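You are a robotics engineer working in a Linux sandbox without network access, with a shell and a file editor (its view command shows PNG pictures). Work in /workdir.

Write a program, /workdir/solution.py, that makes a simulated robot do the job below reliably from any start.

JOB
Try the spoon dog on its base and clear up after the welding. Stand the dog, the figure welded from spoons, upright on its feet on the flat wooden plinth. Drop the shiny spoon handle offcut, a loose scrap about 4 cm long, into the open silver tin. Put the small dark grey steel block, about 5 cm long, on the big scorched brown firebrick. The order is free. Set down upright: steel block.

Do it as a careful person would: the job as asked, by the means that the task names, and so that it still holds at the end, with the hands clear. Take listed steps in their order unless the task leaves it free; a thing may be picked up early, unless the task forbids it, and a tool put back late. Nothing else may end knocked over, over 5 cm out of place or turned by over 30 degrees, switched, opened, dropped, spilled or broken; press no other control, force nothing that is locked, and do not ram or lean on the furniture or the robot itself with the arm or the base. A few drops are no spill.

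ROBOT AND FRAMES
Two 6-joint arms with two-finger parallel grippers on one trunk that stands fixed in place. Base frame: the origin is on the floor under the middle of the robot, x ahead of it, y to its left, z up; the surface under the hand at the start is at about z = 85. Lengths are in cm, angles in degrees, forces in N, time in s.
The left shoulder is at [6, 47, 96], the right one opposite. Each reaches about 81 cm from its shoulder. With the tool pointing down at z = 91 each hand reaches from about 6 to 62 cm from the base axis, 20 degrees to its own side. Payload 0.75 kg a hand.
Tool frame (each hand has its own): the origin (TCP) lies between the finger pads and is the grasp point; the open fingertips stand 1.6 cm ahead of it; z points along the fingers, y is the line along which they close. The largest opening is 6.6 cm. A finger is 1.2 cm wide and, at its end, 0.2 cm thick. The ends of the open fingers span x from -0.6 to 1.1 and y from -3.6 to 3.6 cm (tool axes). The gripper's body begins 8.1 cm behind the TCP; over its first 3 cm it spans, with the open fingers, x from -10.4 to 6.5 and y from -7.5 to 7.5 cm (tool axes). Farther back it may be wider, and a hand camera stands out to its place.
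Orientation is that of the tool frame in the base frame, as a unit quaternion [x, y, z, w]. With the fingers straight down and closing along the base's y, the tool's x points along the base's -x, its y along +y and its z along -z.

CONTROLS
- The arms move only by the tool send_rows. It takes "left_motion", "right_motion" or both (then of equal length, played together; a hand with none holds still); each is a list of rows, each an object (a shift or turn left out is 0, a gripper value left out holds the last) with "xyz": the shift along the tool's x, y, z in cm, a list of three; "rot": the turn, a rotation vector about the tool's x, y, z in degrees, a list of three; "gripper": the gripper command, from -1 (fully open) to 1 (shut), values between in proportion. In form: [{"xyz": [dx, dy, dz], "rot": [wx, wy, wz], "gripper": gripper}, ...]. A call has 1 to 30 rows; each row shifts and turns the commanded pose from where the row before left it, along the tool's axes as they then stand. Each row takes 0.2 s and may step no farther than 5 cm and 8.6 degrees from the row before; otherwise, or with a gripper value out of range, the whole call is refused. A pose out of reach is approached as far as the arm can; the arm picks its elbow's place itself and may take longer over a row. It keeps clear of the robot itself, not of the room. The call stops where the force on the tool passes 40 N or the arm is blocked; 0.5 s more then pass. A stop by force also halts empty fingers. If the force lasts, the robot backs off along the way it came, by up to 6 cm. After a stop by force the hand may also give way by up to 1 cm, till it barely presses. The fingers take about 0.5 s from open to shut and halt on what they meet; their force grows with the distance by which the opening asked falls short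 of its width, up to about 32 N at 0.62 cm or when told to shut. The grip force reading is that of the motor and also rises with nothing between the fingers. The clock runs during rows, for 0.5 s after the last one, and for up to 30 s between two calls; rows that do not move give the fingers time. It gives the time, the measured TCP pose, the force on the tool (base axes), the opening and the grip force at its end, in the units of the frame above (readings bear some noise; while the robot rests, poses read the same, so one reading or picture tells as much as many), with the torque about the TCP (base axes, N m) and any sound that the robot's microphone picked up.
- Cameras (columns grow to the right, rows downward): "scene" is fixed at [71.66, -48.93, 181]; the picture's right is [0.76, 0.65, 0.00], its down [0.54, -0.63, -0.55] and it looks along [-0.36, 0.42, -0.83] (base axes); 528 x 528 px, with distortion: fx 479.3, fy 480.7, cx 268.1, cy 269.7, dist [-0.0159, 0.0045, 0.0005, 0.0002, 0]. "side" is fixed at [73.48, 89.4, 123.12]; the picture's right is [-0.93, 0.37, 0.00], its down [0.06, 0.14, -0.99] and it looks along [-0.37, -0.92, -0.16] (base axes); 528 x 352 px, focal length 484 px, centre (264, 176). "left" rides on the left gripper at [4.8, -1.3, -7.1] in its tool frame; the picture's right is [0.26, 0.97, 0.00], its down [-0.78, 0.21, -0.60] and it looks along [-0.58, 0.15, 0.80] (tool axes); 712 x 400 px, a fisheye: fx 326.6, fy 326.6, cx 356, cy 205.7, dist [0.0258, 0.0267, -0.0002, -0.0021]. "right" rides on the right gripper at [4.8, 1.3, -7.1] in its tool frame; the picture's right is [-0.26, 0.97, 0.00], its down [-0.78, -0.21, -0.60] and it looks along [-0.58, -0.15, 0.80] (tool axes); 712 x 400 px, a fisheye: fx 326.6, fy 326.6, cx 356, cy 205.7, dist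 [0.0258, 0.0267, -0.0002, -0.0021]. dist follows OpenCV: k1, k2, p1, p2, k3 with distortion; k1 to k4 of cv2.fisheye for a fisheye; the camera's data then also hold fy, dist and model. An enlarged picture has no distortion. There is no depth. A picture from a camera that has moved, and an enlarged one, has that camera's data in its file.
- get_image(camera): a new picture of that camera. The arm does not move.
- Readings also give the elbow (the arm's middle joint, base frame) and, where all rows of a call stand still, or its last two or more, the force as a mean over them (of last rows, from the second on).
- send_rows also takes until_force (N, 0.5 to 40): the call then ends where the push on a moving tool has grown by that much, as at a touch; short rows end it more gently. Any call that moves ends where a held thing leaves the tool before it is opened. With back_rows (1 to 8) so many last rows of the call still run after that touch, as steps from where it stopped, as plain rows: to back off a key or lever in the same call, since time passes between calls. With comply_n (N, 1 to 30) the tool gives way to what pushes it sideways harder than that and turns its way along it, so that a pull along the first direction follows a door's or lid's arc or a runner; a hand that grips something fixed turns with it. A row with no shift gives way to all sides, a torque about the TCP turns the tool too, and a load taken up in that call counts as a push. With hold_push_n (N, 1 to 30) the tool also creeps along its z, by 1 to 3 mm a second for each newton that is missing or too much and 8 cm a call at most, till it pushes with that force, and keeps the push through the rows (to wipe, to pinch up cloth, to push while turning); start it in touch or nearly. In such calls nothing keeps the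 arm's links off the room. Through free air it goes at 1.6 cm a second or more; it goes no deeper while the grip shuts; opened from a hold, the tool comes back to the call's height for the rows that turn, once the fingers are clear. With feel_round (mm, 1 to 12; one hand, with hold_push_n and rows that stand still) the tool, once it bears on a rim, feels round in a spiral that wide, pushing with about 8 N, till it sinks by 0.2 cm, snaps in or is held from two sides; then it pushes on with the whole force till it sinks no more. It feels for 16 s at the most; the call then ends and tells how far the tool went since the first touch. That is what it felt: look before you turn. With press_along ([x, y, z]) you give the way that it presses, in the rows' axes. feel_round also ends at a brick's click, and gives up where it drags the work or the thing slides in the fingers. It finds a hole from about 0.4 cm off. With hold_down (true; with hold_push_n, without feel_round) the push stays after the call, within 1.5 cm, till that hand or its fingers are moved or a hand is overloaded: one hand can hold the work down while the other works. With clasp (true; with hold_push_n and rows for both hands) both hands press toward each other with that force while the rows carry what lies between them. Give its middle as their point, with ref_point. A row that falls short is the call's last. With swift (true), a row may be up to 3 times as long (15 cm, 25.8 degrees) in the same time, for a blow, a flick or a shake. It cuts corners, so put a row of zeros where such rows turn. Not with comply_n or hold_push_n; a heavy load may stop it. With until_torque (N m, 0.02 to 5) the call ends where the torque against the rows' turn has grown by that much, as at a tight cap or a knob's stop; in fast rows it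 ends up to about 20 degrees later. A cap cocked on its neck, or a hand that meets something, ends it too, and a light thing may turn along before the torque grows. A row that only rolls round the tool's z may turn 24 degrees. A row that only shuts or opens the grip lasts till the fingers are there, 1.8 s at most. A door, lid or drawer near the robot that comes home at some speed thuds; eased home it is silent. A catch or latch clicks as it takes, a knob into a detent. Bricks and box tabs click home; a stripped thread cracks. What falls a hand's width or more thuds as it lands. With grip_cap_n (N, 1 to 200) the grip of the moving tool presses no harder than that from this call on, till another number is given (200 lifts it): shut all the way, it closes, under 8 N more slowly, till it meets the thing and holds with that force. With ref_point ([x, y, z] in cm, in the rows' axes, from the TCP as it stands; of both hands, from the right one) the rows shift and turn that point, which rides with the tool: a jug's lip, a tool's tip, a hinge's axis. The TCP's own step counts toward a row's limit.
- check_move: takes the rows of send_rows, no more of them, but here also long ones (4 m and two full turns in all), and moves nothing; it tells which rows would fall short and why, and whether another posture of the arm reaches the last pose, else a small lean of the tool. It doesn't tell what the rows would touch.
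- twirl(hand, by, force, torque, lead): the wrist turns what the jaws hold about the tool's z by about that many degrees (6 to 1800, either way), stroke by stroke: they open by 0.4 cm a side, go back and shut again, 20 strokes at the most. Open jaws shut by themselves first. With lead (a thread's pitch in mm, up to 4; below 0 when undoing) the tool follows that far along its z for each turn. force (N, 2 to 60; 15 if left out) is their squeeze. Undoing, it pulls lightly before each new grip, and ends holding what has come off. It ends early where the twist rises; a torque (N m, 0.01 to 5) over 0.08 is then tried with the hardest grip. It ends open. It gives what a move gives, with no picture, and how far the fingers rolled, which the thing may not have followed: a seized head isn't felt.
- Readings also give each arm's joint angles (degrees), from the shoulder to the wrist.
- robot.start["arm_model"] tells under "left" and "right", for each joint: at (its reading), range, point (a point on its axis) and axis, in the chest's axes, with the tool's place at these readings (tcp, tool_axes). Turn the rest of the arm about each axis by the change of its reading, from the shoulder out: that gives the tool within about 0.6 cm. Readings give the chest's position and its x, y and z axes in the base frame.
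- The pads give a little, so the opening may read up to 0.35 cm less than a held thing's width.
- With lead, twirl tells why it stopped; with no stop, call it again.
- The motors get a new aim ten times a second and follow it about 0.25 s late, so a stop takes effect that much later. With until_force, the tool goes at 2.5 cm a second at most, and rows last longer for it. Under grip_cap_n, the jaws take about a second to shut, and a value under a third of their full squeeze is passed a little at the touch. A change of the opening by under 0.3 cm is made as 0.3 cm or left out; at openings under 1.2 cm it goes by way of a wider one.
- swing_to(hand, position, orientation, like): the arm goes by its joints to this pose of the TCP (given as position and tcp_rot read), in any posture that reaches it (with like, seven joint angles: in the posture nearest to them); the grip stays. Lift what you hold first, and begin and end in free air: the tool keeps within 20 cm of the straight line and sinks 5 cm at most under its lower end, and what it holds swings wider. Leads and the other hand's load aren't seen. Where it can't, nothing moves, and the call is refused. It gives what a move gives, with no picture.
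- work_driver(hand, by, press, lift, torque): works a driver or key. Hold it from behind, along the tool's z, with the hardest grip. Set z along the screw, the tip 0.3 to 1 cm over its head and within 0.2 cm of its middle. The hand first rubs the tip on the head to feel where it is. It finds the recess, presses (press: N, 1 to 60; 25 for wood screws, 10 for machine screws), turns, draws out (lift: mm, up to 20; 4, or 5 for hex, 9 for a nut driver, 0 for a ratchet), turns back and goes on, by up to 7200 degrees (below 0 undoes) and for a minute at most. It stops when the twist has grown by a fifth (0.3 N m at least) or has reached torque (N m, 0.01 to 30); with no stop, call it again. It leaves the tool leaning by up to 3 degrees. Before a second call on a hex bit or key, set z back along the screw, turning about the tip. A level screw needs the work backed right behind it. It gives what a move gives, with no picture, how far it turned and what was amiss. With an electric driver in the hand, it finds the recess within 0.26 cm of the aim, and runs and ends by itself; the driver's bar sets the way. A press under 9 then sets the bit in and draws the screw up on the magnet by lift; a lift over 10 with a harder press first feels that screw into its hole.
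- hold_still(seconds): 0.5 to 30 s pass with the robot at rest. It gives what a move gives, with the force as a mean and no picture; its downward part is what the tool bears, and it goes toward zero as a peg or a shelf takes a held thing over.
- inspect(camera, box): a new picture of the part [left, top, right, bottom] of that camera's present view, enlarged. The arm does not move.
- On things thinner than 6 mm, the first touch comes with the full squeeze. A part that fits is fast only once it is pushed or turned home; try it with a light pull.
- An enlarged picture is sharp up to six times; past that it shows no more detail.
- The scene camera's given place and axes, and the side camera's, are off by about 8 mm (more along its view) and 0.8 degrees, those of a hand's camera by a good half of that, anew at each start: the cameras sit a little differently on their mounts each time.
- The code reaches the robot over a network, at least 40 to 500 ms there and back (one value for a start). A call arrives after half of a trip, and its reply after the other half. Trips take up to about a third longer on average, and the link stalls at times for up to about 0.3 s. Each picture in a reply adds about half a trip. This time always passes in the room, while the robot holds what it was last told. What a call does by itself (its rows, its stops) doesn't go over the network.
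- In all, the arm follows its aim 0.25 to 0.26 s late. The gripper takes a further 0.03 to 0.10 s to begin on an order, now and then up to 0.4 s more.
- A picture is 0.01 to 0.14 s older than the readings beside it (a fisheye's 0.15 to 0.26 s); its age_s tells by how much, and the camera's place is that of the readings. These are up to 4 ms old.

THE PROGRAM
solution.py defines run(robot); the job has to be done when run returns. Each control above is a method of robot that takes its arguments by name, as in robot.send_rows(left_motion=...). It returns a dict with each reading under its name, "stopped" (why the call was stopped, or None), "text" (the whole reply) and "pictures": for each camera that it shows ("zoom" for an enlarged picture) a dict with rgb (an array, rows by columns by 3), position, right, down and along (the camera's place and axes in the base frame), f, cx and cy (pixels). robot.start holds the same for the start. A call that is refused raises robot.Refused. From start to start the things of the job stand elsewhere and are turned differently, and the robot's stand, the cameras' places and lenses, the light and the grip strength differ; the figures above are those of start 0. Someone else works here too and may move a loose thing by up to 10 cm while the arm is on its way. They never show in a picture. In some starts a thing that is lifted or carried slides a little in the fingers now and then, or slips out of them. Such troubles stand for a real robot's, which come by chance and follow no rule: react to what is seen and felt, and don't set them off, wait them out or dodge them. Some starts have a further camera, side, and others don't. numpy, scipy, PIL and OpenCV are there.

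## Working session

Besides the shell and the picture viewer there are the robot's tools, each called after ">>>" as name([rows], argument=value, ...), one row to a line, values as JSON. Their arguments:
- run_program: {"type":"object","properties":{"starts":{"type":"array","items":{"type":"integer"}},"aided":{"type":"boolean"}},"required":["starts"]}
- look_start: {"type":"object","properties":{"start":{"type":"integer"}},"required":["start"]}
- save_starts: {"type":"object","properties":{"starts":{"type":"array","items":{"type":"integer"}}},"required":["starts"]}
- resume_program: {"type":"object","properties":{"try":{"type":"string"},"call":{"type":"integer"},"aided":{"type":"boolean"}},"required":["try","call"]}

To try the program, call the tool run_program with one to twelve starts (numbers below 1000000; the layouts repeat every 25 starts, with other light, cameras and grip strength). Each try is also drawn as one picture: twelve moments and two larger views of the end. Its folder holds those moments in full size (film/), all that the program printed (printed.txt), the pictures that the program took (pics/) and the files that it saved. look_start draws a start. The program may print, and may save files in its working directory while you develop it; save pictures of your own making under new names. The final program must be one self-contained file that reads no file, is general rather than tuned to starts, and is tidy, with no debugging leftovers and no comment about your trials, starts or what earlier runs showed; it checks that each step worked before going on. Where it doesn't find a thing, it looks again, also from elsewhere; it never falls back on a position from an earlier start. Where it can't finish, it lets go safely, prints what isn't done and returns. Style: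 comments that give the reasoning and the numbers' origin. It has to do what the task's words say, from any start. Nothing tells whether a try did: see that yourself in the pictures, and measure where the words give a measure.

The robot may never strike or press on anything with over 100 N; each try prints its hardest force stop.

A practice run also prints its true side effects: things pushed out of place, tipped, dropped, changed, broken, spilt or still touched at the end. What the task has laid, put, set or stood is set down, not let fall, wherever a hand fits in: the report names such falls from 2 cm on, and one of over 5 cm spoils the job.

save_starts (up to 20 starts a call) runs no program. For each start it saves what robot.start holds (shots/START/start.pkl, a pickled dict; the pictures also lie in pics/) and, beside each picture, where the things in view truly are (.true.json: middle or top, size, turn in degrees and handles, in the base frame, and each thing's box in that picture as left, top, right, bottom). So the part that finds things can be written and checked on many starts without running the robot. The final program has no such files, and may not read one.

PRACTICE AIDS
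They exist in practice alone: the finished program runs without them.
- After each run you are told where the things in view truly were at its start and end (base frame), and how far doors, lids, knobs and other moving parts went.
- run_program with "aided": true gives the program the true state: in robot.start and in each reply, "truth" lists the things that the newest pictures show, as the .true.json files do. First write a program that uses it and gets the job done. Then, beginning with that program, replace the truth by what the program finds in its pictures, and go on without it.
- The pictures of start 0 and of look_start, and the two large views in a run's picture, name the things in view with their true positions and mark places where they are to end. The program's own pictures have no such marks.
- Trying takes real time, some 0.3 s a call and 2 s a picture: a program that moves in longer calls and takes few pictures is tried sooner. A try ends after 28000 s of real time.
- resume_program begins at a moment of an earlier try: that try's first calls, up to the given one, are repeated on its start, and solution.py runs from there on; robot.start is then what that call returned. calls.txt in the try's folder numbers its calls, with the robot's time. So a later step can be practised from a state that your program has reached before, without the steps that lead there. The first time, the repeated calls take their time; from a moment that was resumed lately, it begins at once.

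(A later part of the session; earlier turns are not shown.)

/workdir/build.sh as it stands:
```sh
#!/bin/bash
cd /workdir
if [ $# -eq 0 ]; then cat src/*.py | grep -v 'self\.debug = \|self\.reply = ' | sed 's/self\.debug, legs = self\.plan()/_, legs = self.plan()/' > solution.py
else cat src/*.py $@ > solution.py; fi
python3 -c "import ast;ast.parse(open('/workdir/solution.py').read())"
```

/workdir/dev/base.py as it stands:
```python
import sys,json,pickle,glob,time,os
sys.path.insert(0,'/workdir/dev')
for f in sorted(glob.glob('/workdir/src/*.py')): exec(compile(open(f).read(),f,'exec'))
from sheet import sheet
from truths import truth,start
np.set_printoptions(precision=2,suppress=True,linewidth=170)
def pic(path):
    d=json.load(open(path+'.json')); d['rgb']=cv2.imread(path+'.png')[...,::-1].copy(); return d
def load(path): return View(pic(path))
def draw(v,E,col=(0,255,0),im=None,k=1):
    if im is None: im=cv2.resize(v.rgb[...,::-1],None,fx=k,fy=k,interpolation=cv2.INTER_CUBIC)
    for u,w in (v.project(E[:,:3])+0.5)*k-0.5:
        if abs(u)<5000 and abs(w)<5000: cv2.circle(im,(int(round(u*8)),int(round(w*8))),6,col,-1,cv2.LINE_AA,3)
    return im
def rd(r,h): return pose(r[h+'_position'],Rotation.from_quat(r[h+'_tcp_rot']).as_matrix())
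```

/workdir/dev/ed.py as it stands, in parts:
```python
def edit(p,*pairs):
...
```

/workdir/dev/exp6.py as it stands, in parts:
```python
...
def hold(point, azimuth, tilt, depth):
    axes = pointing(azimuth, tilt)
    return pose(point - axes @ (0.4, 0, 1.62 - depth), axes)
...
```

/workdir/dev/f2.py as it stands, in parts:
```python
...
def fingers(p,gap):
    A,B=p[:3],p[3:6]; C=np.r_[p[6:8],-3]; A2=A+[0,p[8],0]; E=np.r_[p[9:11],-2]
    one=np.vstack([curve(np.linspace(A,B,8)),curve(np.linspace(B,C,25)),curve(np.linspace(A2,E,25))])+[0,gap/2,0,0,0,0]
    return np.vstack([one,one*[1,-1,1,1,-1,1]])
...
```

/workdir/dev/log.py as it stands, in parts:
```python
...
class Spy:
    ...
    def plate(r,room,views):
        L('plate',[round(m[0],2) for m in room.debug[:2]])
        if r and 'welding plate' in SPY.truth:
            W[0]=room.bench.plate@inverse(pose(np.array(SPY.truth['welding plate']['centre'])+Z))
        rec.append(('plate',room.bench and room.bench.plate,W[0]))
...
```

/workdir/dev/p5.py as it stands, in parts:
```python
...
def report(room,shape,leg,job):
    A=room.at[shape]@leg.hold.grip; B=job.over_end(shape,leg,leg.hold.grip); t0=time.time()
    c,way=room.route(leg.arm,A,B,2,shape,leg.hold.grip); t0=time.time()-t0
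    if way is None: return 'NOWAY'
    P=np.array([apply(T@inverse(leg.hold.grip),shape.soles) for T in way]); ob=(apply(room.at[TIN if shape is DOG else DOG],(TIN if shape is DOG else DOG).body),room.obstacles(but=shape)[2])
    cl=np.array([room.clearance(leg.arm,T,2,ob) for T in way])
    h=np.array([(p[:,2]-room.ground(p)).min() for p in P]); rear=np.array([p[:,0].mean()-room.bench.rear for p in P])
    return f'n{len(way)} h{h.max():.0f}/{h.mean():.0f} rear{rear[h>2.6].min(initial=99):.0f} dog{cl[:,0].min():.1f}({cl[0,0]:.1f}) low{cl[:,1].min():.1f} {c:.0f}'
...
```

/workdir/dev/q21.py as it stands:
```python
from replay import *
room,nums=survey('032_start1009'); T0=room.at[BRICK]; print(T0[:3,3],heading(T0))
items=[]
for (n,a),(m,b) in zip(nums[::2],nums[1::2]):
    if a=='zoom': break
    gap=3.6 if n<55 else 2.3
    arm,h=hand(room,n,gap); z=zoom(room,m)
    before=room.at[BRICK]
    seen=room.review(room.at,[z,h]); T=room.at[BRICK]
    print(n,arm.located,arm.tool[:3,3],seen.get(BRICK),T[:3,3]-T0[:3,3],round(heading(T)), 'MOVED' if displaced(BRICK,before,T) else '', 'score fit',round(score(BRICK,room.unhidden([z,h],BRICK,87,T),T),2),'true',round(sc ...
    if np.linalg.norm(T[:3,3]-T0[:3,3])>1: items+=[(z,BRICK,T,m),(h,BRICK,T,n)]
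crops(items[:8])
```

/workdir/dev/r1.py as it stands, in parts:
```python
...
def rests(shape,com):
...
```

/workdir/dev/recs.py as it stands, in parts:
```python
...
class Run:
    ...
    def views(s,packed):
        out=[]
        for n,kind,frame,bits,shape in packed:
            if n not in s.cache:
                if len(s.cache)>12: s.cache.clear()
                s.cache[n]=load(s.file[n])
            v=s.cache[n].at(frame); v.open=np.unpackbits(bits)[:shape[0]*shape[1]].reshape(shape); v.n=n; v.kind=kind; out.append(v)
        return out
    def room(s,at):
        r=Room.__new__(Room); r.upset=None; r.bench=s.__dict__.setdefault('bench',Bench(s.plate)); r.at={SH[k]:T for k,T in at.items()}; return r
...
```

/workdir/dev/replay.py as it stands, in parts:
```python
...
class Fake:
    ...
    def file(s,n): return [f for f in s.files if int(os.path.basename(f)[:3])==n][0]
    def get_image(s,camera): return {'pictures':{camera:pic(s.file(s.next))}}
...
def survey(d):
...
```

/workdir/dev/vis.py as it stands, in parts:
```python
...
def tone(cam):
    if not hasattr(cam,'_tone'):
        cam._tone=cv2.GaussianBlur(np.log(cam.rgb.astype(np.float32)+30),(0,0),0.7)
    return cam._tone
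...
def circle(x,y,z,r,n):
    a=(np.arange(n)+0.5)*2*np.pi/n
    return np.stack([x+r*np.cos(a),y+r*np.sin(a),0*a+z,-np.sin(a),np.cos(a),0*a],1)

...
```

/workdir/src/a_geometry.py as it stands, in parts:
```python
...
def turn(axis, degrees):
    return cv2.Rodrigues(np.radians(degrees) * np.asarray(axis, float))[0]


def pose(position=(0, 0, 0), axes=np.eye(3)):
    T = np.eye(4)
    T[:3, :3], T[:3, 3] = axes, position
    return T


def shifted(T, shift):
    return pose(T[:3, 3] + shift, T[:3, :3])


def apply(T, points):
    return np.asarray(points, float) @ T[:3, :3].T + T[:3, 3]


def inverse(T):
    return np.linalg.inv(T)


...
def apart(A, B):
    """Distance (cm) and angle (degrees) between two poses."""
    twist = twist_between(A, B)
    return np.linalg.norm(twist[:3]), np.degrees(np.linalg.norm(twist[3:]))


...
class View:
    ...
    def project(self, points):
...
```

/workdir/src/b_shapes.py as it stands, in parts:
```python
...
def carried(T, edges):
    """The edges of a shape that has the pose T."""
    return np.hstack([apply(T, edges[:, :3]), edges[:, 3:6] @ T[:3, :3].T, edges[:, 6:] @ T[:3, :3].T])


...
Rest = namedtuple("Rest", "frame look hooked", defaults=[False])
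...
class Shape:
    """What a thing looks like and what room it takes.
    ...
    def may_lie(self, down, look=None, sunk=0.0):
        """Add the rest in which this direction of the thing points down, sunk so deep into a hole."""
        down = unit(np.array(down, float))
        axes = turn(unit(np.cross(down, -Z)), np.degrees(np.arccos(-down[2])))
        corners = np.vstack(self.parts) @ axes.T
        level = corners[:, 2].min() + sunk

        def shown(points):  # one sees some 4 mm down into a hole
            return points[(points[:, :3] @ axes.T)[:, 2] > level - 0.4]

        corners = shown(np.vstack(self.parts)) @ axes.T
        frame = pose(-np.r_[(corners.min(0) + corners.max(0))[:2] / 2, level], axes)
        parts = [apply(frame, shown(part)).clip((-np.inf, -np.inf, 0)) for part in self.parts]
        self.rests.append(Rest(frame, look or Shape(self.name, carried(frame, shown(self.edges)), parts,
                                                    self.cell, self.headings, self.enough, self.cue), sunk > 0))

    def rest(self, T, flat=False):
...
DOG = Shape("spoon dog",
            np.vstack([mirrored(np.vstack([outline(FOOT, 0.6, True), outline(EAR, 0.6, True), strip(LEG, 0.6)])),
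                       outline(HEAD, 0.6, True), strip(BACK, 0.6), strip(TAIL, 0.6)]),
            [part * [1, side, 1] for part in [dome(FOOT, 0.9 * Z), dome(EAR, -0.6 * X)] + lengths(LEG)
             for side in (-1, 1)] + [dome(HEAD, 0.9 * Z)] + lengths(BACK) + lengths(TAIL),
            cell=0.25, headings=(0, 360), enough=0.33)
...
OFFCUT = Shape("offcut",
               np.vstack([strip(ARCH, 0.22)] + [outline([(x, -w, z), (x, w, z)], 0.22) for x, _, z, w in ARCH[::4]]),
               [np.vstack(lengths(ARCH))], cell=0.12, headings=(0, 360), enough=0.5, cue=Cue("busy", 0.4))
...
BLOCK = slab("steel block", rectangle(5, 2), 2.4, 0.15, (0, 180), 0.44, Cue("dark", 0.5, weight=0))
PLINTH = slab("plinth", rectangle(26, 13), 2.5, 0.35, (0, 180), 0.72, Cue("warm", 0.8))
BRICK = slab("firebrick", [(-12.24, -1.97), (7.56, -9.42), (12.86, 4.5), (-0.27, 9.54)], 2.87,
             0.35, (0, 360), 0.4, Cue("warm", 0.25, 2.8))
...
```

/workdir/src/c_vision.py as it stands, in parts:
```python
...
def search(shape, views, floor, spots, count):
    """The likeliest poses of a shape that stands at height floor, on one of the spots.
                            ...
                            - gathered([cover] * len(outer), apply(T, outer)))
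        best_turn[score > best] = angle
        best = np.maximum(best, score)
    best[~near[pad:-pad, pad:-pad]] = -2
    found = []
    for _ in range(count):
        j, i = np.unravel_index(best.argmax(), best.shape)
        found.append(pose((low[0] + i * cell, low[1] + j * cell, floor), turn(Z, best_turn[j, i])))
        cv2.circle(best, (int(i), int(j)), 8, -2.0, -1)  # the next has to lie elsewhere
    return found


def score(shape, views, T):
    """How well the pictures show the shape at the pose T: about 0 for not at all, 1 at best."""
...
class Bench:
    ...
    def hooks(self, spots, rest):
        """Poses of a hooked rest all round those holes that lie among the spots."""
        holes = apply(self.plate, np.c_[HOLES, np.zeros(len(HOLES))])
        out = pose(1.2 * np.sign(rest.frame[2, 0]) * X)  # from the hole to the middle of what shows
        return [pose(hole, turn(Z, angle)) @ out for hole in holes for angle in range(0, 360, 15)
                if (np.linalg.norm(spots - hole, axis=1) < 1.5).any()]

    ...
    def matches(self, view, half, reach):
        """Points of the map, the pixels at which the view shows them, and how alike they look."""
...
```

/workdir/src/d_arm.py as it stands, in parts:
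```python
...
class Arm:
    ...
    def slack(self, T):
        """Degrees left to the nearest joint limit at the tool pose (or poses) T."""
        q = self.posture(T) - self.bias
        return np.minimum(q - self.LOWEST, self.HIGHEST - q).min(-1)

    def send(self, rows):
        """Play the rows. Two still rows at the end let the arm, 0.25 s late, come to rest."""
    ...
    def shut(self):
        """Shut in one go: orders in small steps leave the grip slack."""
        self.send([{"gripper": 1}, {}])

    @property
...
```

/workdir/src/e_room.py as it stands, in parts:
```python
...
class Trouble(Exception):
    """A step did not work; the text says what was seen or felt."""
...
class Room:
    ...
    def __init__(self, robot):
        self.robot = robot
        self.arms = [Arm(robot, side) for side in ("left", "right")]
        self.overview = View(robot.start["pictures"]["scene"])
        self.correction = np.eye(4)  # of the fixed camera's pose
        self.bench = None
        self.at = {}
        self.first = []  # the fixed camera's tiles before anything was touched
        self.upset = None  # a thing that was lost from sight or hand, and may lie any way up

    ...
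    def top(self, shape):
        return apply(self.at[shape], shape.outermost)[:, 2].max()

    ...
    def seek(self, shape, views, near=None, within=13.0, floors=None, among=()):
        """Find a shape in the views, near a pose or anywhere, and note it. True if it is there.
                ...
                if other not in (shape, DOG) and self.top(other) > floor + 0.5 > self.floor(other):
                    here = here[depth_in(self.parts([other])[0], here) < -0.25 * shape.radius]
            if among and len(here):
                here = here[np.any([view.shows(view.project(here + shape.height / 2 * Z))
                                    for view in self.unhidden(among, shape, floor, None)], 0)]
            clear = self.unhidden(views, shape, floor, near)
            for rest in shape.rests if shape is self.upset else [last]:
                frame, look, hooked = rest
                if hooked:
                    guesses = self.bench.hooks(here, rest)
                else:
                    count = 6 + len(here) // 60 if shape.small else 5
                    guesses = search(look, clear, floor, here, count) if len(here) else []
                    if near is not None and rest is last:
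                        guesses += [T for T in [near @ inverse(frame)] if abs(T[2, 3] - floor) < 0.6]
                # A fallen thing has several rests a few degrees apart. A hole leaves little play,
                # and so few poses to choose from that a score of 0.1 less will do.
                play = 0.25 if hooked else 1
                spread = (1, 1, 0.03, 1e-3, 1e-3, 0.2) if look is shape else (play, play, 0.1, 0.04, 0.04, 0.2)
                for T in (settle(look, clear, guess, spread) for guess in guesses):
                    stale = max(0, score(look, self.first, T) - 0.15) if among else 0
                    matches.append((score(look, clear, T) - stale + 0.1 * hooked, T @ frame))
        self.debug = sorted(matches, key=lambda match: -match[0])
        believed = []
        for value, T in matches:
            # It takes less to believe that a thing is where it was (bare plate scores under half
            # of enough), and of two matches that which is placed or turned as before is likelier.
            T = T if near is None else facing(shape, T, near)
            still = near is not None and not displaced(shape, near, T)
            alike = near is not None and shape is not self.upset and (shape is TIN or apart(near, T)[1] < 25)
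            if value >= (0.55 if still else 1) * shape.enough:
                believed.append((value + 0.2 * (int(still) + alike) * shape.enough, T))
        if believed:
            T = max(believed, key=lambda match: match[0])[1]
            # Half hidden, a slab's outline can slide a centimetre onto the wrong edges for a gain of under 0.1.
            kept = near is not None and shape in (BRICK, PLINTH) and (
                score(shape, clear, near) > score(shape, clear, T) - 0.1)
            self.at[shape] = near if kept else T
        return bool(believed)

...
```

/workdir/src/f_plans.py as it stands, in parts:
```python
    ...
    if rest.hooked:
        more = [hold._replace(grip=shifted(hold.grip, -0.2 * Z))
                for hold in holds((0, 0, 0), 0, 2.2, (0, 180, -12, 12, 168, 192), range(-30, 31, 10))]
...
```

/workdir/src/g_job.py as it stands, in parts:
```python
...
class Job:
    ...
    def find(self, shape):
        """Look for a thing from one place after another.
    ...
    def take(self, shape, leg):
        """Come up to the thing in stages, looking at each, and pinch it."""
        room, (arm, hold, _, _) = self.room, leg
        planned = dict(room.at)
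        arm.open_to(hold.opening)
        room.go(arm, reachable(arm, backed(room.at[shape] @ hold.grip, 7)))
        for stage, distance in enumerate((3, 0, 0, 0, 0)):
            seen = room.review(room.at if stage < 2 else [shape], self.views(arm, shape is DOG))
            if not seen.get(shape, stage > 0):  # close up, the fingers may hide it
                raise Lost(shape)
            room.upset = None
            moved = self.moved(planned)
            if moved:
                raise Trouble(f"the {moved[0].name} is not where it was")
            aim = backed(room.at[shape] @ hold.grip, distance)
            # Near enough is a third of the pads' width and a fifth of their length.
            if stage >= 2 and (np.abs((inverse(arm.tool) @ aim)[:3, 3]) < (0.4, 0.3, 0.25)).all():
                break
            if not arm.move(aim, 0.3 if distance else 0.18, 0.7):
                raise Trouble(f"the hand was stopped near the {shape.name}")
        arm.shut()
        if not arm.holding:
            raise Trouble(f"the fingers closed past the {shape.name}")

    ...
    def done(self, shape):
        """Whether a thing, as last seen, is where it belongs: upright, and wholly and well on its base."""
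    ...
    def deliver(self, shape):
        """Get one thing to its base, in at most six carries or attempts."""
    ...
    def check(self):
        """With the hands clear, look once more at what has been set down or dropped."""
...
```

```bash
cd /workdir/dev && python3 - <<'E'
from ed import edit
edit('src/b_shapes.py',
('''        self.rests.append(Rest(frame, look or Shape(self.name, carried(frame, shown(self.edges)), parts,
                                                    self.cell, self.headings, self.enough, self.cue), sunk > 0))
''','''        look = look or Shape(self.name, carried(frame, shown(self.edges)), parts, self.cell, self.headings,
                             self.enough, None if sunk else self.cue)  # a hole's rim would spoil the cue
        self.rests.append(Rest(frame, look, sunk > 0))
'''))
edit('src/e_room.py',
(('''                if hooked:
''','''        self.debug = sorted(matches, key=lambda match: -match[0])
        believed'''),
'''                if hooked:  # a hole leaves it little play
                    guesses, spread = self.bench.hooks(here, rest), (0.2, 0.2, 0.05, 0.02, 0.02, 0.1)
                else:
                    count = 6 + len(here) // 60 if shape.small else 5
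                    guesses = search(look, clear, floor, here, count) if len(here) else []
                    if near is not None and rest is last:
                        guesses += [T for T in [near @ inverse(frame)] if abs(T[2, 3] - floor) < 0.6]
                    # A fallen thing has several rests a few degrees apart.
                    spread = (1, 1, 0.03, 1e-3, 1e-3, 0.2) if look is shape else (1, 1, 0.1, 0.04, 0.04, 0.2)
                for T in (settle(look, clear, guess, spread) for guess in guesses):
                    stale = max(0, score(look, self.first, T) - 0.15) if among else 0
                    matches.append((score(look, clear, T) - stale, T @ frame))
'''))
E
cat > exp12.py <<'E'


# ---- dev: go on from 032_start1004, where the offcut hangs in a hole
def _resumed(robot):
    robot.send_rows(left_motion=[{'gripper':-1},{}],right_motion=[{'gripper':-1},{}])
    st=dict(robot.hold_still(seconds=.5)); st['pictures']={c:robot.get_image(camera=c)['pictures'][c] for c in('scene','left','right')}; robot.start=st
    job=Job(robot); room=job.room; job.survey(); tiles=room.first
    room.seek(DOG,tiles,floors=[room.top(PLINTH)]); room.seek(BLOCK,tiles,floors=[room.top(BRICK)])
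    room.at[OFFCUT]=room.at[BRICK]@pose((-11.4,2.75,0),turn(Z,68))
    def blank(v):   # as if the hole had been empty at first
        v=copy.copy(v); v.tone=v.tone.copy(); v.shrunk={}
        c=v.project(apply(room.bench.plate,(-13.8,21.8,0.2))).astype(int); m=np.zeros(v.open.shape,np.uint8); cv2.circle(m,(int(c[0]),int(c[1])),22,1,-1)
        v.tone[m>0]=np.median(v.tone,(0,1)); return v
    room.first=[blank(v) for v in tiles]
    job.find(OFFCUT); job.deliver(OFFCUT); job.check(); print({s.name:job.done(s) for s in BASES})
_run=_resumed
E
cd .. && ./build.sh dev/log.py dev/exp12.py
```

```text
(no output)
```

>>> resume_program(try="032_start1004", call=71, aided=true)

```text
start 1004: the program crashed; ended at 416 s after 81 calls; force stops 1, the hardest at 43 N; side effects: none; picture: runs/036_start1004/film.png
truly, at the start (base frame, cm): spoon dog middle [43.6, 12.8, 96.2], turned -152.0 degrees; wooden plinth middle [38.0, -7.9, 88.2], turned -176.0 degrees; spoon handle offcut middle [30.4, 34.5, 87.5], turned -112.0 degrees; quench tin middle [71.6, 14.7, 90.7], turned 132.0 degrees; steel block middle [27.5, 18.1, 88.2], turned -8.0 degrees; scorched firebrick middle [41.9, 31.8, 88.5], turned -90.0 degrees; lamp arm middle [51.0, -55.4, 120.1], turned to 0.0 degrees (shut 0.0, open 35.0); earth clamp lever middle [26.3, 45.0, 89.8], turned to -1.0 degrees (shut 0.0, open 22.0); earth clamp middle [26.3, 44.6, 86.2], turned -90.0 degrees; lamp head middle [23.8, -41.7, 149.3], turned to 0.0 degrees (shut 0.0, open 60.0); welding plate middle [38.8, 9.7, 86.0], turned -90.0 degrees; lamp button middle [48.6, -56.2, 86.6], slid to -0.0 (shut 0.0, open 0.4); bent spoon leg middle [37.6, 54.5, 91.1], turned -110.0 degrees; bent spoon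 leg middle [32.9, 61.7, 91.1], turned -80.0 degrees; pliers middle [49.8, 51.1, 85.8], turned 90.0 degrees; broken firebrick middle [59.9, 46.0, 86.5], turned -90.0 degrees
truly, at the end (base frame, cm): spoon dog middle [38.5, -5.8, 98.7], turned -160.0 degrees; wooden plinth middle [38.0, -7.9, 88.2], turned -176.0 degrees; spoon handle offcut middle [24.6, 30.9, 86.6], turned -100.0 degrees; quench tin middle [71.6, 14.7, 90.7], turned 132.0 degrees; steel block middle [43.8, 32.4, 91.1], turned 30.0 degrees; scorched firebrick middle [41.9, 31.8, 88.5], turned -90.0 degrees; earth clamp lever middle [26.3, 45.0, 89.8], turned to -1.0 degrees (shut 0.0, open 22.0); earth clamp middle [26.3, 44.6, 86.2], turned -90.0 degrees; bent spoon leg middle [37.6, 54.5, 91.1], turned -110.0 degrees; bent spoon leg middle [32.9, 61.7, 91.1], turned -80.0 degrees; welding plate middle [38.8, 9.7, 86.0], turned -90.0 degrees; pliers middle [49.8, 51.1, 85.8], turned 90.0 degrees; teaspoon middle [31.5, 76.0, 85.4], turned -90.0 degrees; teaspoon middle [39.9, 73.5, 85.4], turned -93.0 degrees
truly, parts that move: lamp arm turns from 0 (shut) to 35 (open) degrees: 0 at the start, 0 to 0 on the way, 0 at the end; earth clamp lever turns from 0 (shut) to 22 (open) degrees: -1 at the start, -1.1 to -1 on the way, -1 at the end; lamp head turns from 0 (shut) to 60 (open) degrees: 0 at the start, 0 to 0 on the way, 0 at the end; lamp button slides from 0 (shut) to 4 (open) mm: -0 at the start, -0 to -0 on the way, -0 at the end; tape hook slides from 0 (shut) to 70 (open) mm: -0 at the start, -0 to -0 on the way, -0 at the end
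the offcut is not where it should be
Traceback (most recent call last):
  File "solution.py", line 1926, in deliver
    self.shift(shape, leg)
    ~~~~~~~~~~^^^^^^^^^^^^
  File "solution.py", line 1900, in shift
    self.leave(shape, self.carry(shape, leg))
                      ~~~~~~~~~~^^^^^^^^^^^^
  File "solution.py", line 1783, in carry
    arrived = self.with_load(shape, arm, room.travel, arm, aim, shape, self.grip(shape, arm))
  File "solution.py", line 1774, in with_load
    raise Lost(shape)
<run_path>.Lost: the offcut is not where it should be

During handling of the above exception, another exception occurred:

Traceback (most recent call last):
  File "solution.py", line 2058, in run
    try: _run(SPY)
         ~~~~^^^^^
  File "solution.py", line 2075, in _resumed
    job.find(OFFCUT); job.deliver(OFFCUT); job.check(); print({s.name:job.done(s) for s in BASES})
                      ~~~~~~~~~~~^^^^^^^^
  File "solution.py", line 1931, in deliver
    self.find(trouble.shape)
    ~~~~~~~~~^^^^^^^^^^^^^^^
  File "solution.py", line 1695, in find
    raise Trouble(f"the {shape.name} is nowhere to be seen")
<run_path>.Trouble: the offcut is nowhere to be seen
```

```bash
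cd /workdir && sed 's/  */ /g' runs/036_start1004/out.txt | grep -v "^ \|Trace\|^$" | cut -c1-170 | sed -n 10,60p; ls runs/036_start1004/pics/*.png | xargs -n1 basename | tr '\n' ' '
```

```text
[18] look left (424, 530) [1.15 1.61 0.08] [ 0.7 -0.4 0.3]
[18] seek steel block False 0.23 2nd 0.15 [ 24.63 -10.1 87.01] 90 | true [43.8 32.4 91.1] yaw 120 tilt 0
[18] seek offcut False 0.42 2nd 0.41 [32.3 33.02 87. ] 44 | true [24.7 30.9 86.6] yaw 75 tilt 37
[18] seek spoon dog True 0.58 2nd 0.18 [39.13 -4.4 89.5 ] 21 | true [38.5 -5.8 98.7] yaw 20 tilt 0
[18] seek steel block True 0.69 2nd 0.27 [44.56 33.97 89.87] 121 | true [43.8 32.4 91.1] yaw 120 tilt 0
[19] travel left True [ 24. 47. 114.] [20] left 0.2 gap 6.6
[25] seek firebrick True 0.66 2nd 0.53 [42.63 33.35 87. ] 0 | true [41.9 31.8 88.5] yaw 0 tilt 0
[25] seek offcut True 0.57 2nd 0.48 [25.72 32.68 86.2 ] 87 lean 28 | true [24.7 30.9 86.6] yaw 75 tilt 37
[26] travel left True [ 23. 27. 113.] [22] left 0.2 gap 6.6
[27] seek offcut True 0.56 2nd 0.35 [25.69 32.74 86.19] 80 lean 28 | true [24.7 30.9 86.6] yaw 75 tilt 37
[27] PLAN offcut left az-0 roll0 tilt-28 cost 5.1 last [ 71.27 16.68 100.55]
[28] open [ 23.12 27.21 113.12]
[29] travel left True [26. 34. 96.] [24, 27, 28, 24] left 0.3 gap 2.26
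[30] look left (409, 510) NO FIX
[31] seek offcut True 0.63 2nd 0.33 [25.73 32.59 86.2 ] 80 lean 28 | true [24.7 30.9 86.6] yaw 75 tilt 37
[32] move True left [ 0.08 0. -0.02] 0.3
[33] look left (409, 510) NO FIX
[34] seek offcut True 0.68 2nd 0 [25.73 32.59 86.18] 79 lean 28 | true [24.7 30.9 86.6] yaw 75 tilt 37
[38] move True left [-0.03 0.02 0.15] 0.4
[39] look left (409, 510) NO FIX
[40] seek offcut True 0.76 2nd 0.04 [25.77 32.65 86.19] 79 lean 28 | true [24.7 30.9 86.6] yaw 75 tilt 37
[41] STOP [] stopped in row 1 (left hand): the force on the tool passed its limit at 43 N (the readings are from after the stop); the commanded pose is now the measured o
[41] shut gap 0.94 32.8
[43] travel left True [ 71. 17. 101.] [245, 389, 243, 234] left 0.7 gap 1.82
[43] TROUBLE the offcut is not where it should be
[44] open [ 71.18 16.66 101.22]
[46] travel left True [ 24. 47. 114.] [62, 68, 66, 62] left 0.3 gap 2.23
[52] seek offcut False 0.0 2nd 0 [73.45 15.43 85. ] 134 | true [24.6 30.9 86.6] yaw 80 tilt 37
[53] travel left True [ 51. 27. 113.] [36, 37] left 0.4 gap 2.23
[54] look left (550, 596) [-0.27 -0.1 0.03] [-0.7 -0.2 -0.5]
[54] seek offcut False 0.0 2nd 0 [73.45 15.43 85. ] 134 | true [24.6 30.9 86.6] yaw 80 tilt 37
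[54] seek offcut False 0.17 2nd 0.15 [76.49 12.97 85. ] -125 | true [24.6 30.9 86.6] yaw 80 tilt 37
[55] travel left True [ 39. 25. 113.] [13, 13] left 0.2 gap 2.23
[56] seek offcut False 0.0 2nd 0 [73.45 15.43 85. ] 134 | true [24.6 30.9 86.6] yaw 80 tilt 37
[56] seek offcut False 0.17 2nd 0.15 [76.49 12.97 85. ] -125 | true [24.6 30.9 86.6] yaw 80 tilt 37
[57] travel left True [ 24. 47. 114.] [29, 29] left 0.2 gap 2.23
[58] travel right True [ 47. -7. 113.] [52, 55] left 0.2 gap 6.6
[59] look right (596, 650) [-0.42 -0.5 0.15] [-0.3 -0.2 -0. ]
[59] seek offcut False 0.0 2nd 0 [73.45 15.43 85. ] 134 | true [24.6 30.9 86.6] yaw 80 tilt 37
[59] seek offcut False 0.16 2nd 0.14 [76.48 12.95 85. ] -124 | true [24.6 30.9 86.6] yaw 80 tilt 37
[60] travel right True [ 24. -47. 114.] [52, 50, 53, 54] left 0.2 gap 6.6
[61] travel left True [ 51. 27. 113.] [35, 36] left 0.3 gap 2.23
[62] seek offcut False 0.47 2nd 0.43 [ 61.61 -21.83 85. ] 71 | true [24.6 30.9 86.6] yaw 80 tilt 37
[63] travel left True [ 39. 25. 113.] [12, 12] left 0.2 gap 2.23
[64] seek offcut False 0.43 2nd 0.4 [28.16 40.26 87. ] 96 | true [24.6 30.9 86.6] yaw 80 tilt 37
[65] travel left True [ 24. 47. 114.] [28, 29] left 0.1 gap 2.23
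[66] travel right True [ 47. -7. 113.] [53, 56] left 0.4 gap 6.6
[67] seek offcut False 0.43 2nd 0.42 [28.16 40.26 87. ] 96 | true [24.6 30.9 86.6] yaw 80 tilt 37
[68] travel right True [ 24. -47. 114.] [52, 51, 54, 55] left 0.6 gap 6.6
[69] travel left True [ 36. 7. 113.] [47, 49] left 0.3 gap 2.23
[70] seek offcut False 0.44 2nd 0.4 [41.67 0.42 89.49] -173 | true [24.6 30.9 86.6] yaw 80 tilt 37
092_scene.png 093_left.png 094_right.png 097_zoom.png 098_zoom.png 099_zoom.png 100_zoom.png 101_zoom.png 102_zoom.png 105_right.png 108_left.png 111_zoom.png 112_zoom.png 113_zoom.png 114_zoom.png 115_zoom.png 116_zoom.png 119_left.png 123_left.png 124_zoom.png 126_left.png 127_zoom.png 133_left.png 134_zoom.png 142_zoom.png 143_zoom.png 144_zoom.png 145_zoom.png 146_zoom.png 147_zoom.png 150_left.png 152_left.png 156_right.png 159_left.png 162_left.png 165_right.png 169_left.png 171_left.png 174_left.png 176_left.png 180_right.png 182_right.png 
```

```bash
cd /workdir && python3 - <<'E'
import cv2,numpy as np
d='runs/036_start1004/pics/'
cv2.imwrite('view/a.png',np.hstack([cv2.imread(d+n+'.png') for n in('123_left','133_left')]))
E
sed 's/  */ /g' runs/036_start1004/out.txt | cut -c1-150 | sed -n 1,9p
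```

```text
[13] plate [np.float64(0.77), np.float64(0.46)]
[13] seek tin True 0.93 2nd 0.27 [72.24 16.06 85. ] 1 | true [71.6 14.7 90.7] yaw 132 tilt 0
[13] seek spoon dog True 0.56 2nd 0.2 [37.36 -3.6 87.01] 21 | true [38.5 -5.8 98.7] yaw 20 tilt 0
[13] seek plinth True 0.95 2nd 0.6 [38.6 -6.37 87. ] 3 | true [38. -7.9 88.2] yaw -176 tilt 0
[13] seek firebrick True 0.54 2nd 0.42 [44.35 32.68 87. ] -1 | true [41.9 31.8 88.5] yaw 0 tilt 0
[14] travel right True [ 21. -3. 113.] [50, 52] left 0.3 gap 6.6
[15] look right (343, 387) [ 0.68 1.71 -0.09] [0.4 1.8 2.4]
[16] travel right True [ 24. -47. 114.] [52, 54] left 0.3 gap 6.6
[17] travel left True [ 23. 27. 113.] [22, 23] left 0.2 gap 6.6
```

View /workdir/view/a.png

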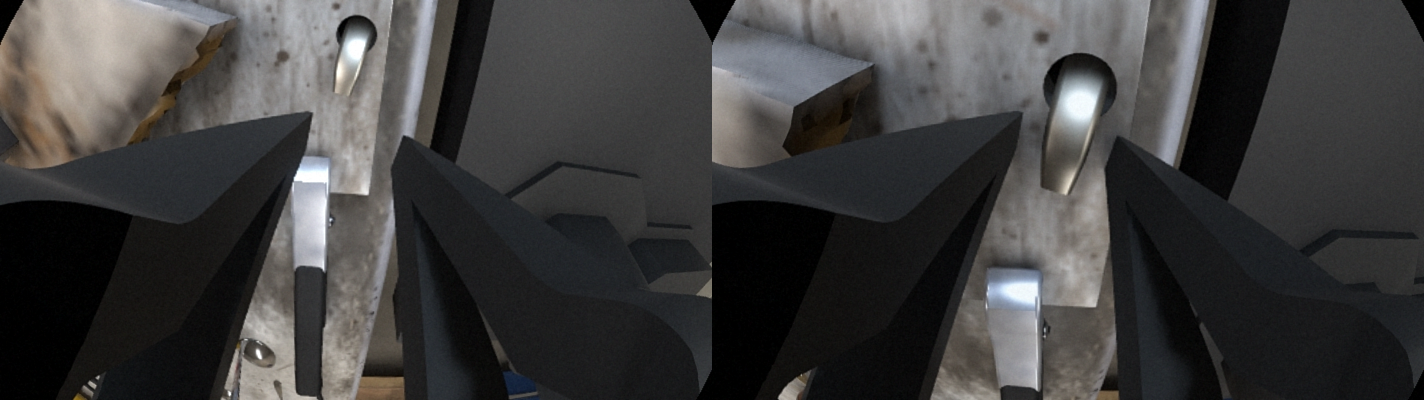

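```bash
cd /workdir/dev && for d in ../runs/0{26,27,30,31,33}_start*; do awk -v n=$(basename $d) '/PLAN (offcut|steel)/{p=1;k=$3} /shut gap/{p=0} /PLAN spoon/{p=0} p&&/NO FIX/{printf "%s:%s ",n,k}' $d/out.txt; done; echo; sed -i 's/gap=3.6 if n<55 else 2.3/gap=3.6 if n<55 else 5 if n<116 else 2.3/; s/^crops.*//' q21.py && sed -i 's/^    seen=room.review(room.at,\[z,h\]); T=room.at\[BRICK\]/    if not 54<n<100: continue\n    room.at[BRICK]=T0; seen=room.review([BRICK],[z,h]); T=room.debug[0][1]/' q21.py && python3 q21.py | sed 's/np.float64//g'; cat > q30.py <<'E'
# first brick fit: search peaks against truth
from recs import *
for d in ['../runs/036_start1004']+sorted(glob.glob('../runs/03[013]_start*')):
    run=Run(os.path.basename(d)); r=[r for r in run.rec if r[0]=='seek' and r[1]=='firebrick'][0]
    room=run.room({k:v for k,v in r[5].items() if k!='firebrick'}); true=run.plate@pose((3.1,22.1,0))
    room.seek(BRICK,run.views(r[2]),floors=[87])
    print(os.path.basename(d)[9:],[(round(float(s),2),round(float(np.hypot(*(T-true)[:2,3])),1)) for s,T in room.debug[:3]],end='| ',flush=True)
E
python3 q30.py
```

```text
026_start110:offcut 026_start113:offcut 026_start115:offcut 026_start116:offcut 026_start120:offcut 026_start122:offcut 026_start123:offcut 030_start209:offcut 030_start210:offcut 030_start214:offcut 031_start210:offcut 031_start210:offcut 031_start211:offcut 031_start211:offcut 031_start217:offcut 031_start217:offcut 031_start218:offcut 031_start218:offcut 031_start219:offcut 
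[40.72 32.94 87.  ] 0.4831346775265229
55 True [24.53 26.6  96.24] True [-0.88  0.36 -0.  ] 1  score fit 0.58 true 0.57 [(0.11), (0.16), (0.53), (0.47)]
58 True [24.75 26.62 92.6 ] True [ 3.5  -3.05  0.  ] 91 MOVED score fit 0.41 true 0.35 [(0.32), (0.25), (0.09), (0.1)]
66 True [25.39 24.85 95.97] True [ 0.02  0.04 -0.  ] 1  score fit 0.67 true 0.65 [(0.17), (0.17), (0.56), (0.55)]
74 True [23.63 28.56 96.04] True [0.02 0.04 0.  ] 1  score fit 0.44 true 0.43 [(0.33), (0.33), (0.26), (0.26)]
82 True [26.23 23.1  95.41] True [ 0.02  0.04 -0.  ] 1  score fit 0.63 true 0.63 [(0.22), (0.22), (0.44), (0.44)]
89 True [24.5  26.85 95.99] True [-0.91  0.39 -0.  ] 0  score fit 0.57 true 0.55 [(0.11), (0.17), (0.51), (0.44)]
93 True [24.63 26.61 92.19] True [ 3.44 -3.02 -0.  ] 91 MOVED score fit 0.41 true 0.37 [(0.33), (0.26), (0.08), (0.11)]
97 True [24.62 26.75 89.36] True [-0.01  0.06  0.  ] 1  score fit 0.33 true 0.33 [(0.32), (0.32), (0.0), (0.01)]Traceback (most recent call last):
  File "/workdir/dev/q30.py", line 6, in <module>
    room.seek(BRICK,run.views(r[2]),floors=[87])
                    ~~~~~~~~~^^^^^^
  File "/workdir/dev/recs.py", line 18, in views
    s.cache[n]=load(s.file[n])
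                    ~~~~~~^^^
KeyError: 9
```

```bash
cd /workdir/dev && cat > q30.py <<'E'
# first brick fit: search peaks against truth
from recs import *
for d in ['../runs/036_start1004']+sorted(glob.glob('../runs/03[013]_start*')):
    run=Run(os.path.basename(d)); r=[r for r in run.rec if r[0]=='seek' and r[1]=='firebrick'][0]
    if '036' in d: run.file={k-71:v for k,v in run.file.items()}
    room=run.room({k:v for k,v in r[5].items() if k!='firebrick'}); true=run.plate@pose((3.1,22.1,0))
    room.seek(BRICK,run.views(r[2]),floors=[87])
    print(os.path.basename(d)[9:],[(round(float(s),2),round(float(np.hypot(*(T-true)[:2,3])),1)) for s,T in room.debug[:3]],end='| ',flush=True)
E
timeout 500 python3 q30.py
```

```text
Traceback (most recent call last):
  File "/workdir/dev/q30.py", line 7, in <module>
    room.seek(BRICK,run.views(r[2]),floors=[87])
                    ~~~~~~~~~^^^^^^
  File "/workdir/dev/recs.py", line 18, in views
    s.cache[n]=load(s.file[n])
                    ~~~~~~^^^
KeyError: 13
```

```bash
cd /workdir/dev && sed -i "s/    if '036' in d: .*/    if '036' in d: run.file=dict(zip(range(8,14),[f'{d}\/pics\/{n:03}_zoom' for n in range(97,103)]))/" q30.py && timeout 500 python3 q30.py
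```

```text
1004 [(0.54, 1.8), (0.42, 2.0), (0.41, 6.8)]| 202 [(0.72, 0.1), (0.48, 4.3), (0.42, 4.7)]| 203 [(0.69, 0.1), (0.54, 2.1), (0.48, 4.3)]| 204 [(0.63, 0.1), (0.51, 4.5), (0.49, 4.7)]| 206 [(0.79, 0.0), (0.53, 4.6), (0.52, 6.2)]| 209 [(0.67, 0.0), (0.46, 2.1), (0.39, 2.6)]| 210 [(0.79, 0.0), (0.58, 1.7), (0.48, 5.5)]| 211 [(0.68, 0.1), (0.44, 3.5), (0.41, 5.6)]| 214 [(0.75, 0.0), (0.54, 6.8), (0.5, 4.7)]| 210 [(0.79, 0.0), (0.58, 1.7), (0.48, 5.5)]| 211 [(0.68, 0.1), (0.42, 2.6), (0.41, 5.6)]| 215 [(0.76, 0.0), (0.61, 6.7), (0.47, 4.4)]| 217 [(0.74, 0.0), (0.51, 4.6), (0.51, 1.4)]| 218 [(0.72, 0.1), (0.47, 3.5), (0.45, 2.6)]| 219 [(0.76, 0.0), (0.51, 1.8), (0.48, 4.6)]| 221 [(0.63, 0.1), (0.49, 4.8), (0.38, 4.6)]| 222 [(0.75, 0.2), (0.61, 2.1), (0.54, 3.5)]| 1004 [(0.64, 0.0), (0.5, 4.6), (0.5, 1.8)]| 1009 [(0.68, 0.1), (0.5, 2.0), (0.49, 3.7)]| 
```

```bash
cd /workdir/dev && python3 - <<'E'
from ed import edit
edit('src/c_vision.py',
('''        cv2.circle(best, (int(i), int(j)), 8, -2.0, -1)  # the next has to lie elsewhere
''','''        # The next has to lie elsewhere. The brick's long sides match again only 2 cm (6 cells) along.
        cv2.circle(best, (int(i), int(j)), 4 if shape is BRICK else 8, -2.0, -1)
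'''))
edit('src/e_room.py',
('''if shape.small else 5
''','''if shape.small else 6
'''),
('''for a gain of under 0.1.''','''for a gain of 0.06.'''),
('''score(shape, clear, T) - 0.1)''','''score(shape, clear, T) - 0.08)'''))
edit('src/f_plans.py',('''shifted(hold.grip, -0.2 * Z)''','''shifted(hold.grip, -0.1 * Z)'''))
edit('src/d_arm.py',
('''        """Shut in one go: orders in small steps leave the grip slack."""
        self.send([{"gripper": 1}, {}])
''','''        """Shut in one go, for orders in small steps leave the grip slack. False if a stop halted the fingers."""
        return self.send([{"gripper": 1}, {}])
'''))
edit('src/g_job.py',
('''        arm.shut()
        if not arm.holding:
''','''        if not arm.shut():
            raise Trouble(f"the fingers were stopped at the {shape.name}")
        if not arm.holding:
'''))
E
timeout 400 python3 q30.py; cd ..; ./build.sh dev/log.py dev/exp12.py
```

```text
1004 [(0.66, 0.0), (0.54, 1.8), (0.54, 1.9)]| 202 [(0.72, 0.1), (0.72, 0.1), (0.6, 1.4)]| 203 [(0.69, 0.1), (0.69, 0.1), (0.69, 0.1)]| 204 [(0.63, 0.1), (0.63, 0.1), (0.59, 1.0)]| 206 [(0.79, 0.0), (0.68, 1.1), (0.57, 0.9)]| 209 [(0.67, 0.0), (0.56, 1.7), (0.4, 1.8)]| 210 [(0.79, 0.0), (0.6, 1.5), (0.59, 1.5)]| 211 [(0.68, 0.1), (0.6, 1.6), (0.44, 3.5)]| 214 [(0.75, 0.0), (0.67, 0.6), (0.56, 0.8)]| 210 [(0.79, 0.0), (0.6, 1.5), (0.59, 1.5)]| 211 [(0.68, 0.1), (0.6, 1.6), (0.44, 3.5)]| 215 [(0.76, 0.0), (0.76, 0.0), (0.66, 1.2)]| 217 [(0.74, 0.0), (0.74, 0.0), (0.74, 0.0)]| 218 [(0.72, 0.1), (0.72, 0.1), (0.52, 2.3)]| 219 [(0.76, 0.0), (0.76, 0.0), (0.56, 1.7)]| 221 [(0.63, 0.1), (0.62, 0.0), (0.58, 1.1)]| 222 [(0.75, 0.2), (0.75, 0.2), (0.64, 1.9)]| 1004 [(0.64, 0.0), (0.5, 4.6), (0.5, 1.8)]| 1009 [(0.68, 0.1), (0.62, 1.0), (0.61, 0.3)]| 
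```

>>> resume_program(try="032_start1004", call=71, aided=true)

```text
start 1004: the program ran to its end; ended at 289 s after 55 calls; force stops 0; side effects: none; picture: runs/037_start1004/film.png
truly, at the start (base frame, cm): spoon dog middle [43.6, 12.8, 96.2], turned -152.0 degrees; wooden plinth middle [38.0, -7.9, 88.2], turned -176.0 degrees; spoon handle offcut middle [30.4, 34.5, 87.5], turned -112.0 degrees; quench tin middle [71.6, 14.7, 90.7], turned 132.0 degrees; steel block middle [27.5, 18.1, 88.2], turned -8.0 degrees; scorched firebrick middle [41.9, 31.8, 88.5], turned -90.0 degrees; lamp arm middle [51.0, -55.4, 120.1], turned to 0.0 degrees (shut 0.0, open 35.0); earth clamp lever middle [26.3, 45.0, 89.8], turned to -1.0 degrees (shut 0.0, open 22.0); earth clamp middle [26.3, 44.6, 86.2], turned -90.0 degrees; lamp head middle [23.8, -41.7, 149.3], turned to 0.0 degrees (shut 0.0, open 60.0); welding plate middle [38.8, 9.7, 86.0], turned -90.0 degrees; lamp button middle [48.6, -56.2, 86.6], slid to -0.0 (shut 0.0, open 0.4); bent spoon leg middle [37.6, 54.5, 91.1], turned -110.0 degrees; bent spoon leg middle [32.9, 61.7, 91.1], turned -80.0 degrees; pliers middle [49.8, 51.1, 85.8], turned 90.0 degrees; broken firebrick middle [59.9, 46.0, 86.5], turned -90.0 degrees
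truly, at the end (base frame, cm): spoon dog middle [38.5, -5.8, 98.7], turned -160.0 degrees; wooden plinth middle [38.0, -7.9, 88.2], turned -176.0 degrees; spoon handle offcut middle [70.1, 13.6, 85.9], turned -11.0 degrees; quench tin middle [71.6, 14.7, 90.7], turned 132.0 degrees; steel block middle [43.8, 32.4, 91.1], turned 30.0 degrees; scorched firebrick middle [41.9, 31.8, 88.5], turned -90.0 degrees; earth clamp lever middle [26.3, 45.0, 89.8], turned to -1.0 degrees (shut 0.0, open 22.0); earth clamp middle [26.3, 44.6, 86.2], turned -90.0 degrees; bent spoon leg middle [37.6, 54.5, 91.1], turned -110.0 degrees; lamp arm middle [51.0, -55.4, 120.1], turned to 0.0 degrees (shut 0.0, open 35.0); bent spoon leg middle [32.9, 61.7, 91.1], turned -80.0 degrees; lamp head middle [23.8, -41.7, 149.3], turned to 0.0 degrees (shut 0.0, open 60.0); lamp button middle [48.6, -56.2, 86.6], slid to -0.0 (shut 0.0, open 0.4); pliers middle [49.8, 51.1, 85.8], turned 90.0 degrees; teaspoon middle [31.5, 76.0, 85.4], turned -90.0 degrees; teaspoon middle [39.9, 73.5, 85.4], turned -93.0 degrees
truly, parts that move: lamp arm turns from 0 (shut) to 35 (open) degrees: 0 at the start, 0 to 0 on the way, 0 at the end; earth clamp lever turns from 0 (shut) to 22 (open) degrees: -1 at the start, -1.1 to -1 on the way, -1 at the end; lamp head turns from 0 (shut) to 60 (open) degrees: 0 at the start, 0 to 0 on the way, 0 at the end; lamp button slides from 0 (shut) to 4 (open) mm: -0 at the start, -0 to -0 on the way, -0 at the end; tape hook slides from 0 (shut) to 70 (open) mm: -0 at the start, -0 to -0 on the way, -0 at the end
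{'spoon dog': np.True_, 'steel block': np.True_, 'offcut': True}
```

```bash
cd /workdir/dev && cat > q31.py <<'E'
# replay every later brick/plinth seek with the present code; print errors against truth
from recs import *
for d in sorted(glob.glob('../runs/03[013]_start*')+glob.glob('../runs/02[67]_start*')):
    run=Run(os.path.basename(d)); out=[]; n=0
    for shape in (BRICK,):
        rs=[r for r in run.rec if r[0]=='seek' and r[1]==shape.name and r[6]]; T0,c0=rs[0][5][shape.name],np.array(rs[0][6]['centre']); cur=T0
        for r in rs[1:]:
            room=run.room(r[5]); room.at[shape]=cur; ok=room.seek(shape,run.views(r[2]),cur,floors=[87]); cur=room.at[shape]; n+=1
            true=T0[:2,3]+(np.array(r[6]['centre'])-c0)[:2]; e=np.hypot(*(cur[:2,3]-true)); mv=np.hypot(*(true-T0[:2,3]))
            if e>.4 or not ok: out.append(f'{max(p[0] for p in r[2])}:{"" if ok else "miss "}{e:.1f}'+(f'(moved {mv:.1f})' if mv>.2 else ''))
    print(os.path.basename(d)[:3]+'_'+os.path.basename(d)[9:],*out,end=' | ',flush=True)
E
(timeout 570 python3 q31.py > /tmp/q31.txt 2>&1 &) ; S=OFFCUT timeout 570 python3 -u p1.py $(seq 0 24) | cut -c1-110; cat /tmp/q31.txt
```

```text
 0 offcut right az  -0 roll -15 tilt  15 cost 12.7 -> [ 0.9  0.6 15.6] -90 [ 37.  30. 116.] 7.0s
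 1 offcut left  az  -0 roll -15 tilt  -0 cost 12.7 -> [ 0.8  0.5 16.8] -80 [ -85.   40. -108.] 10.7s
 2 offcut left  az  -0 roll -15 tilt  -0 cost 11.5 -> [ 0.7  0.8 16. ] -83 [ -70.   40. -120.] 12.3s
 3 offcut right az  -0 roll -15 tilt  15 cost 13.2 -> [-1.1  0.3 15.6] 46 [  0.  25. 144.] 8.7s
 4 offcut left  az  -0 roll -15 tilt  -0 cost 8.7 -> [-1.   0.4 15.1] -48 [ -34.   32. -105.] 14.5s
 5 offcut left  az  -0 roll -15 tilt  -0 cost 7.7 -> [ 0.7 -0.8 15.2] 120 [ -33.   33. -121.] 10.7s
 6 offcut left  az  -0 roll -15 tilt  -0 cost 8.0 -> [ 1.  -0.4 15.2] 147 [-52.  44. -95.] 11.4s
 7 offcut left  az  -0 roll -15 tilt  -0 cost 7.9 -> [-0.9 -0.5 16. ] 76 [ -71.   40. -118.] 9.7s
 8 offcut left  az  -0 roll -15 tilt  -0 cost 16.9 RELAY [26.2  9.8 87. ] 75 [  15.   50. -150.] 18.2s
 8 offcut right az  -0 roll   0 tilt  15 cost 8.7 -> [ 0.3  0.7 14.9] -57 [ 36.  30. 117.] 8.8s
 9 offcut left  az  -0 roll -15 tilt  -0 cost 10.9 -> [ 1.  -0.1 15.1] 148 [-52.  45. -80.] 14.8s
10 offcut left  az  -0 roll -15 tilt  -0 cost 9.7 -> [-0.2 -1.  15.1] 53 [  -0.   27. -144.] 9.6s
11 offcut left  az  -0 roll -15 tilt  -0 cost 8.1 -> [-0.8 -0.7 15.2] 25 [ -34.   32. -119.] 7.7s
12 offcut right az  -0 roll -15 tilt  15 cost 12.6 -> [ 1.1  0.3 15.6] -110 [ 39.  28. 114.] 10.3s
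13 offcut right az  -0 roll -15 tilt  15 cost 12.6 -> [-1.1  0.  15.6] 54 [ 36.  31. 118.] 7.5s
14 offcut left  az  -0 roll -15 tilt  -0 cost 9.4 -> [ 0.5  0.9 15.1] -146 [ -33.   34. -107.] 15.7s
15 offcut left  az  -0 roll -15 tilt  -0 cost 11.0 -> [-1.1 -0.  15.4] 40 [ -51.   45. -137.] 15.3s
16 offcut right az  -0 roll -15 tilt  15 cost 12.8 -> [-0.2  1.1 15.6] -22 [ 37.  30. 116.] 9.1s
17 offcut right az  -0 roll -15 tilt  15 cost 11.7 -> [ 0.6 -1.  15. ] 170 [  0.  33. 145.] 6.3s
18 no hand can take the offcut to the tin 3.0
19 offcut right az  -0 roll -15 tilt  15 cost 12.8 -> [-1.  -0.6 15.6] 85 [ 37.  30. 117.] 9.5s
20 offcut left  az  -0 roll -15 tilt  -0 cost 9.4 -> [-1.  -0.2 16. ] 62 [ -69.   41. -121.] 13.5s
21 offcut right az  -0 roll -15 tilt  15 cost 12.8 -> [-0.1  1.1 15.6] -31 [ 35.  31. 118.] 10.3s
22 offcut left  az  -0 roll -15 tilt  -0 cost 8.1 -> [ 0.4 -1.  15.2] 99 [ -35.   31. -118.] 8.8s
23 offcut left  az  -0 roll -15 tilt  -0 cost 11.8 -> [ 0.   1.  16.8] -24 [ -86.   40. -107.] 16.8s
24 offcut left  az  -0 roll -15 tilt  -0 cost 8.0 -> [-0.3  1.  16. ] -24 [ -64.   21. -131.] 13.1s
026_104 | 026_105 | 026_110 | 026_112 | 026_113 | 026_115 | 026_116 | 026_118 | 026_119 | 026_120 | 026_122 | 026_123 | 027_101 | 027_103 | 027_108 | 027_112 | 027_119 | 027_124 | 030_202 | 030_203 | 030_204 | 030_206 | 030_209 | 030_210 | 030_211 | 030_214 | 031_210 | 031_211 | 031_215 | 031_217 | 031_218 | 031_219 | 031_221 | 031_222 | 033_1004 | 033_1009 | 
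```

```bash
cd /workdir/dev && sed -i 's/B=job.over_end(shape,leg,leg.hold.grip)/leg.arm.read=A; B=job.over_end(shape,leg); leg.arm.read=leg.arm.home/' p5.py && export OMP_NUM_THREADS=1 OPENBLAS_NUM_THREADS=1 && (python3 -u p5.py 18 $(seq 0 11) > /tmp/p5a.txt 2>&1 & python3 -u p5.py $(seq 12 17) $(seq 19 24) > /tmp/p5b.txt 2>&1; wait); cat /tmp/p5a.txt /tmp/p5b.txt | sed -E 's/ [0-9]+s n[0-9]+ h[0-9\/]+ rear[-0-9]+//g' | cut -c1-200
```

```text
Still running in the background as job /tmp/bash_jobs.1000/e20768f7a9b6 (pid 10409).
```

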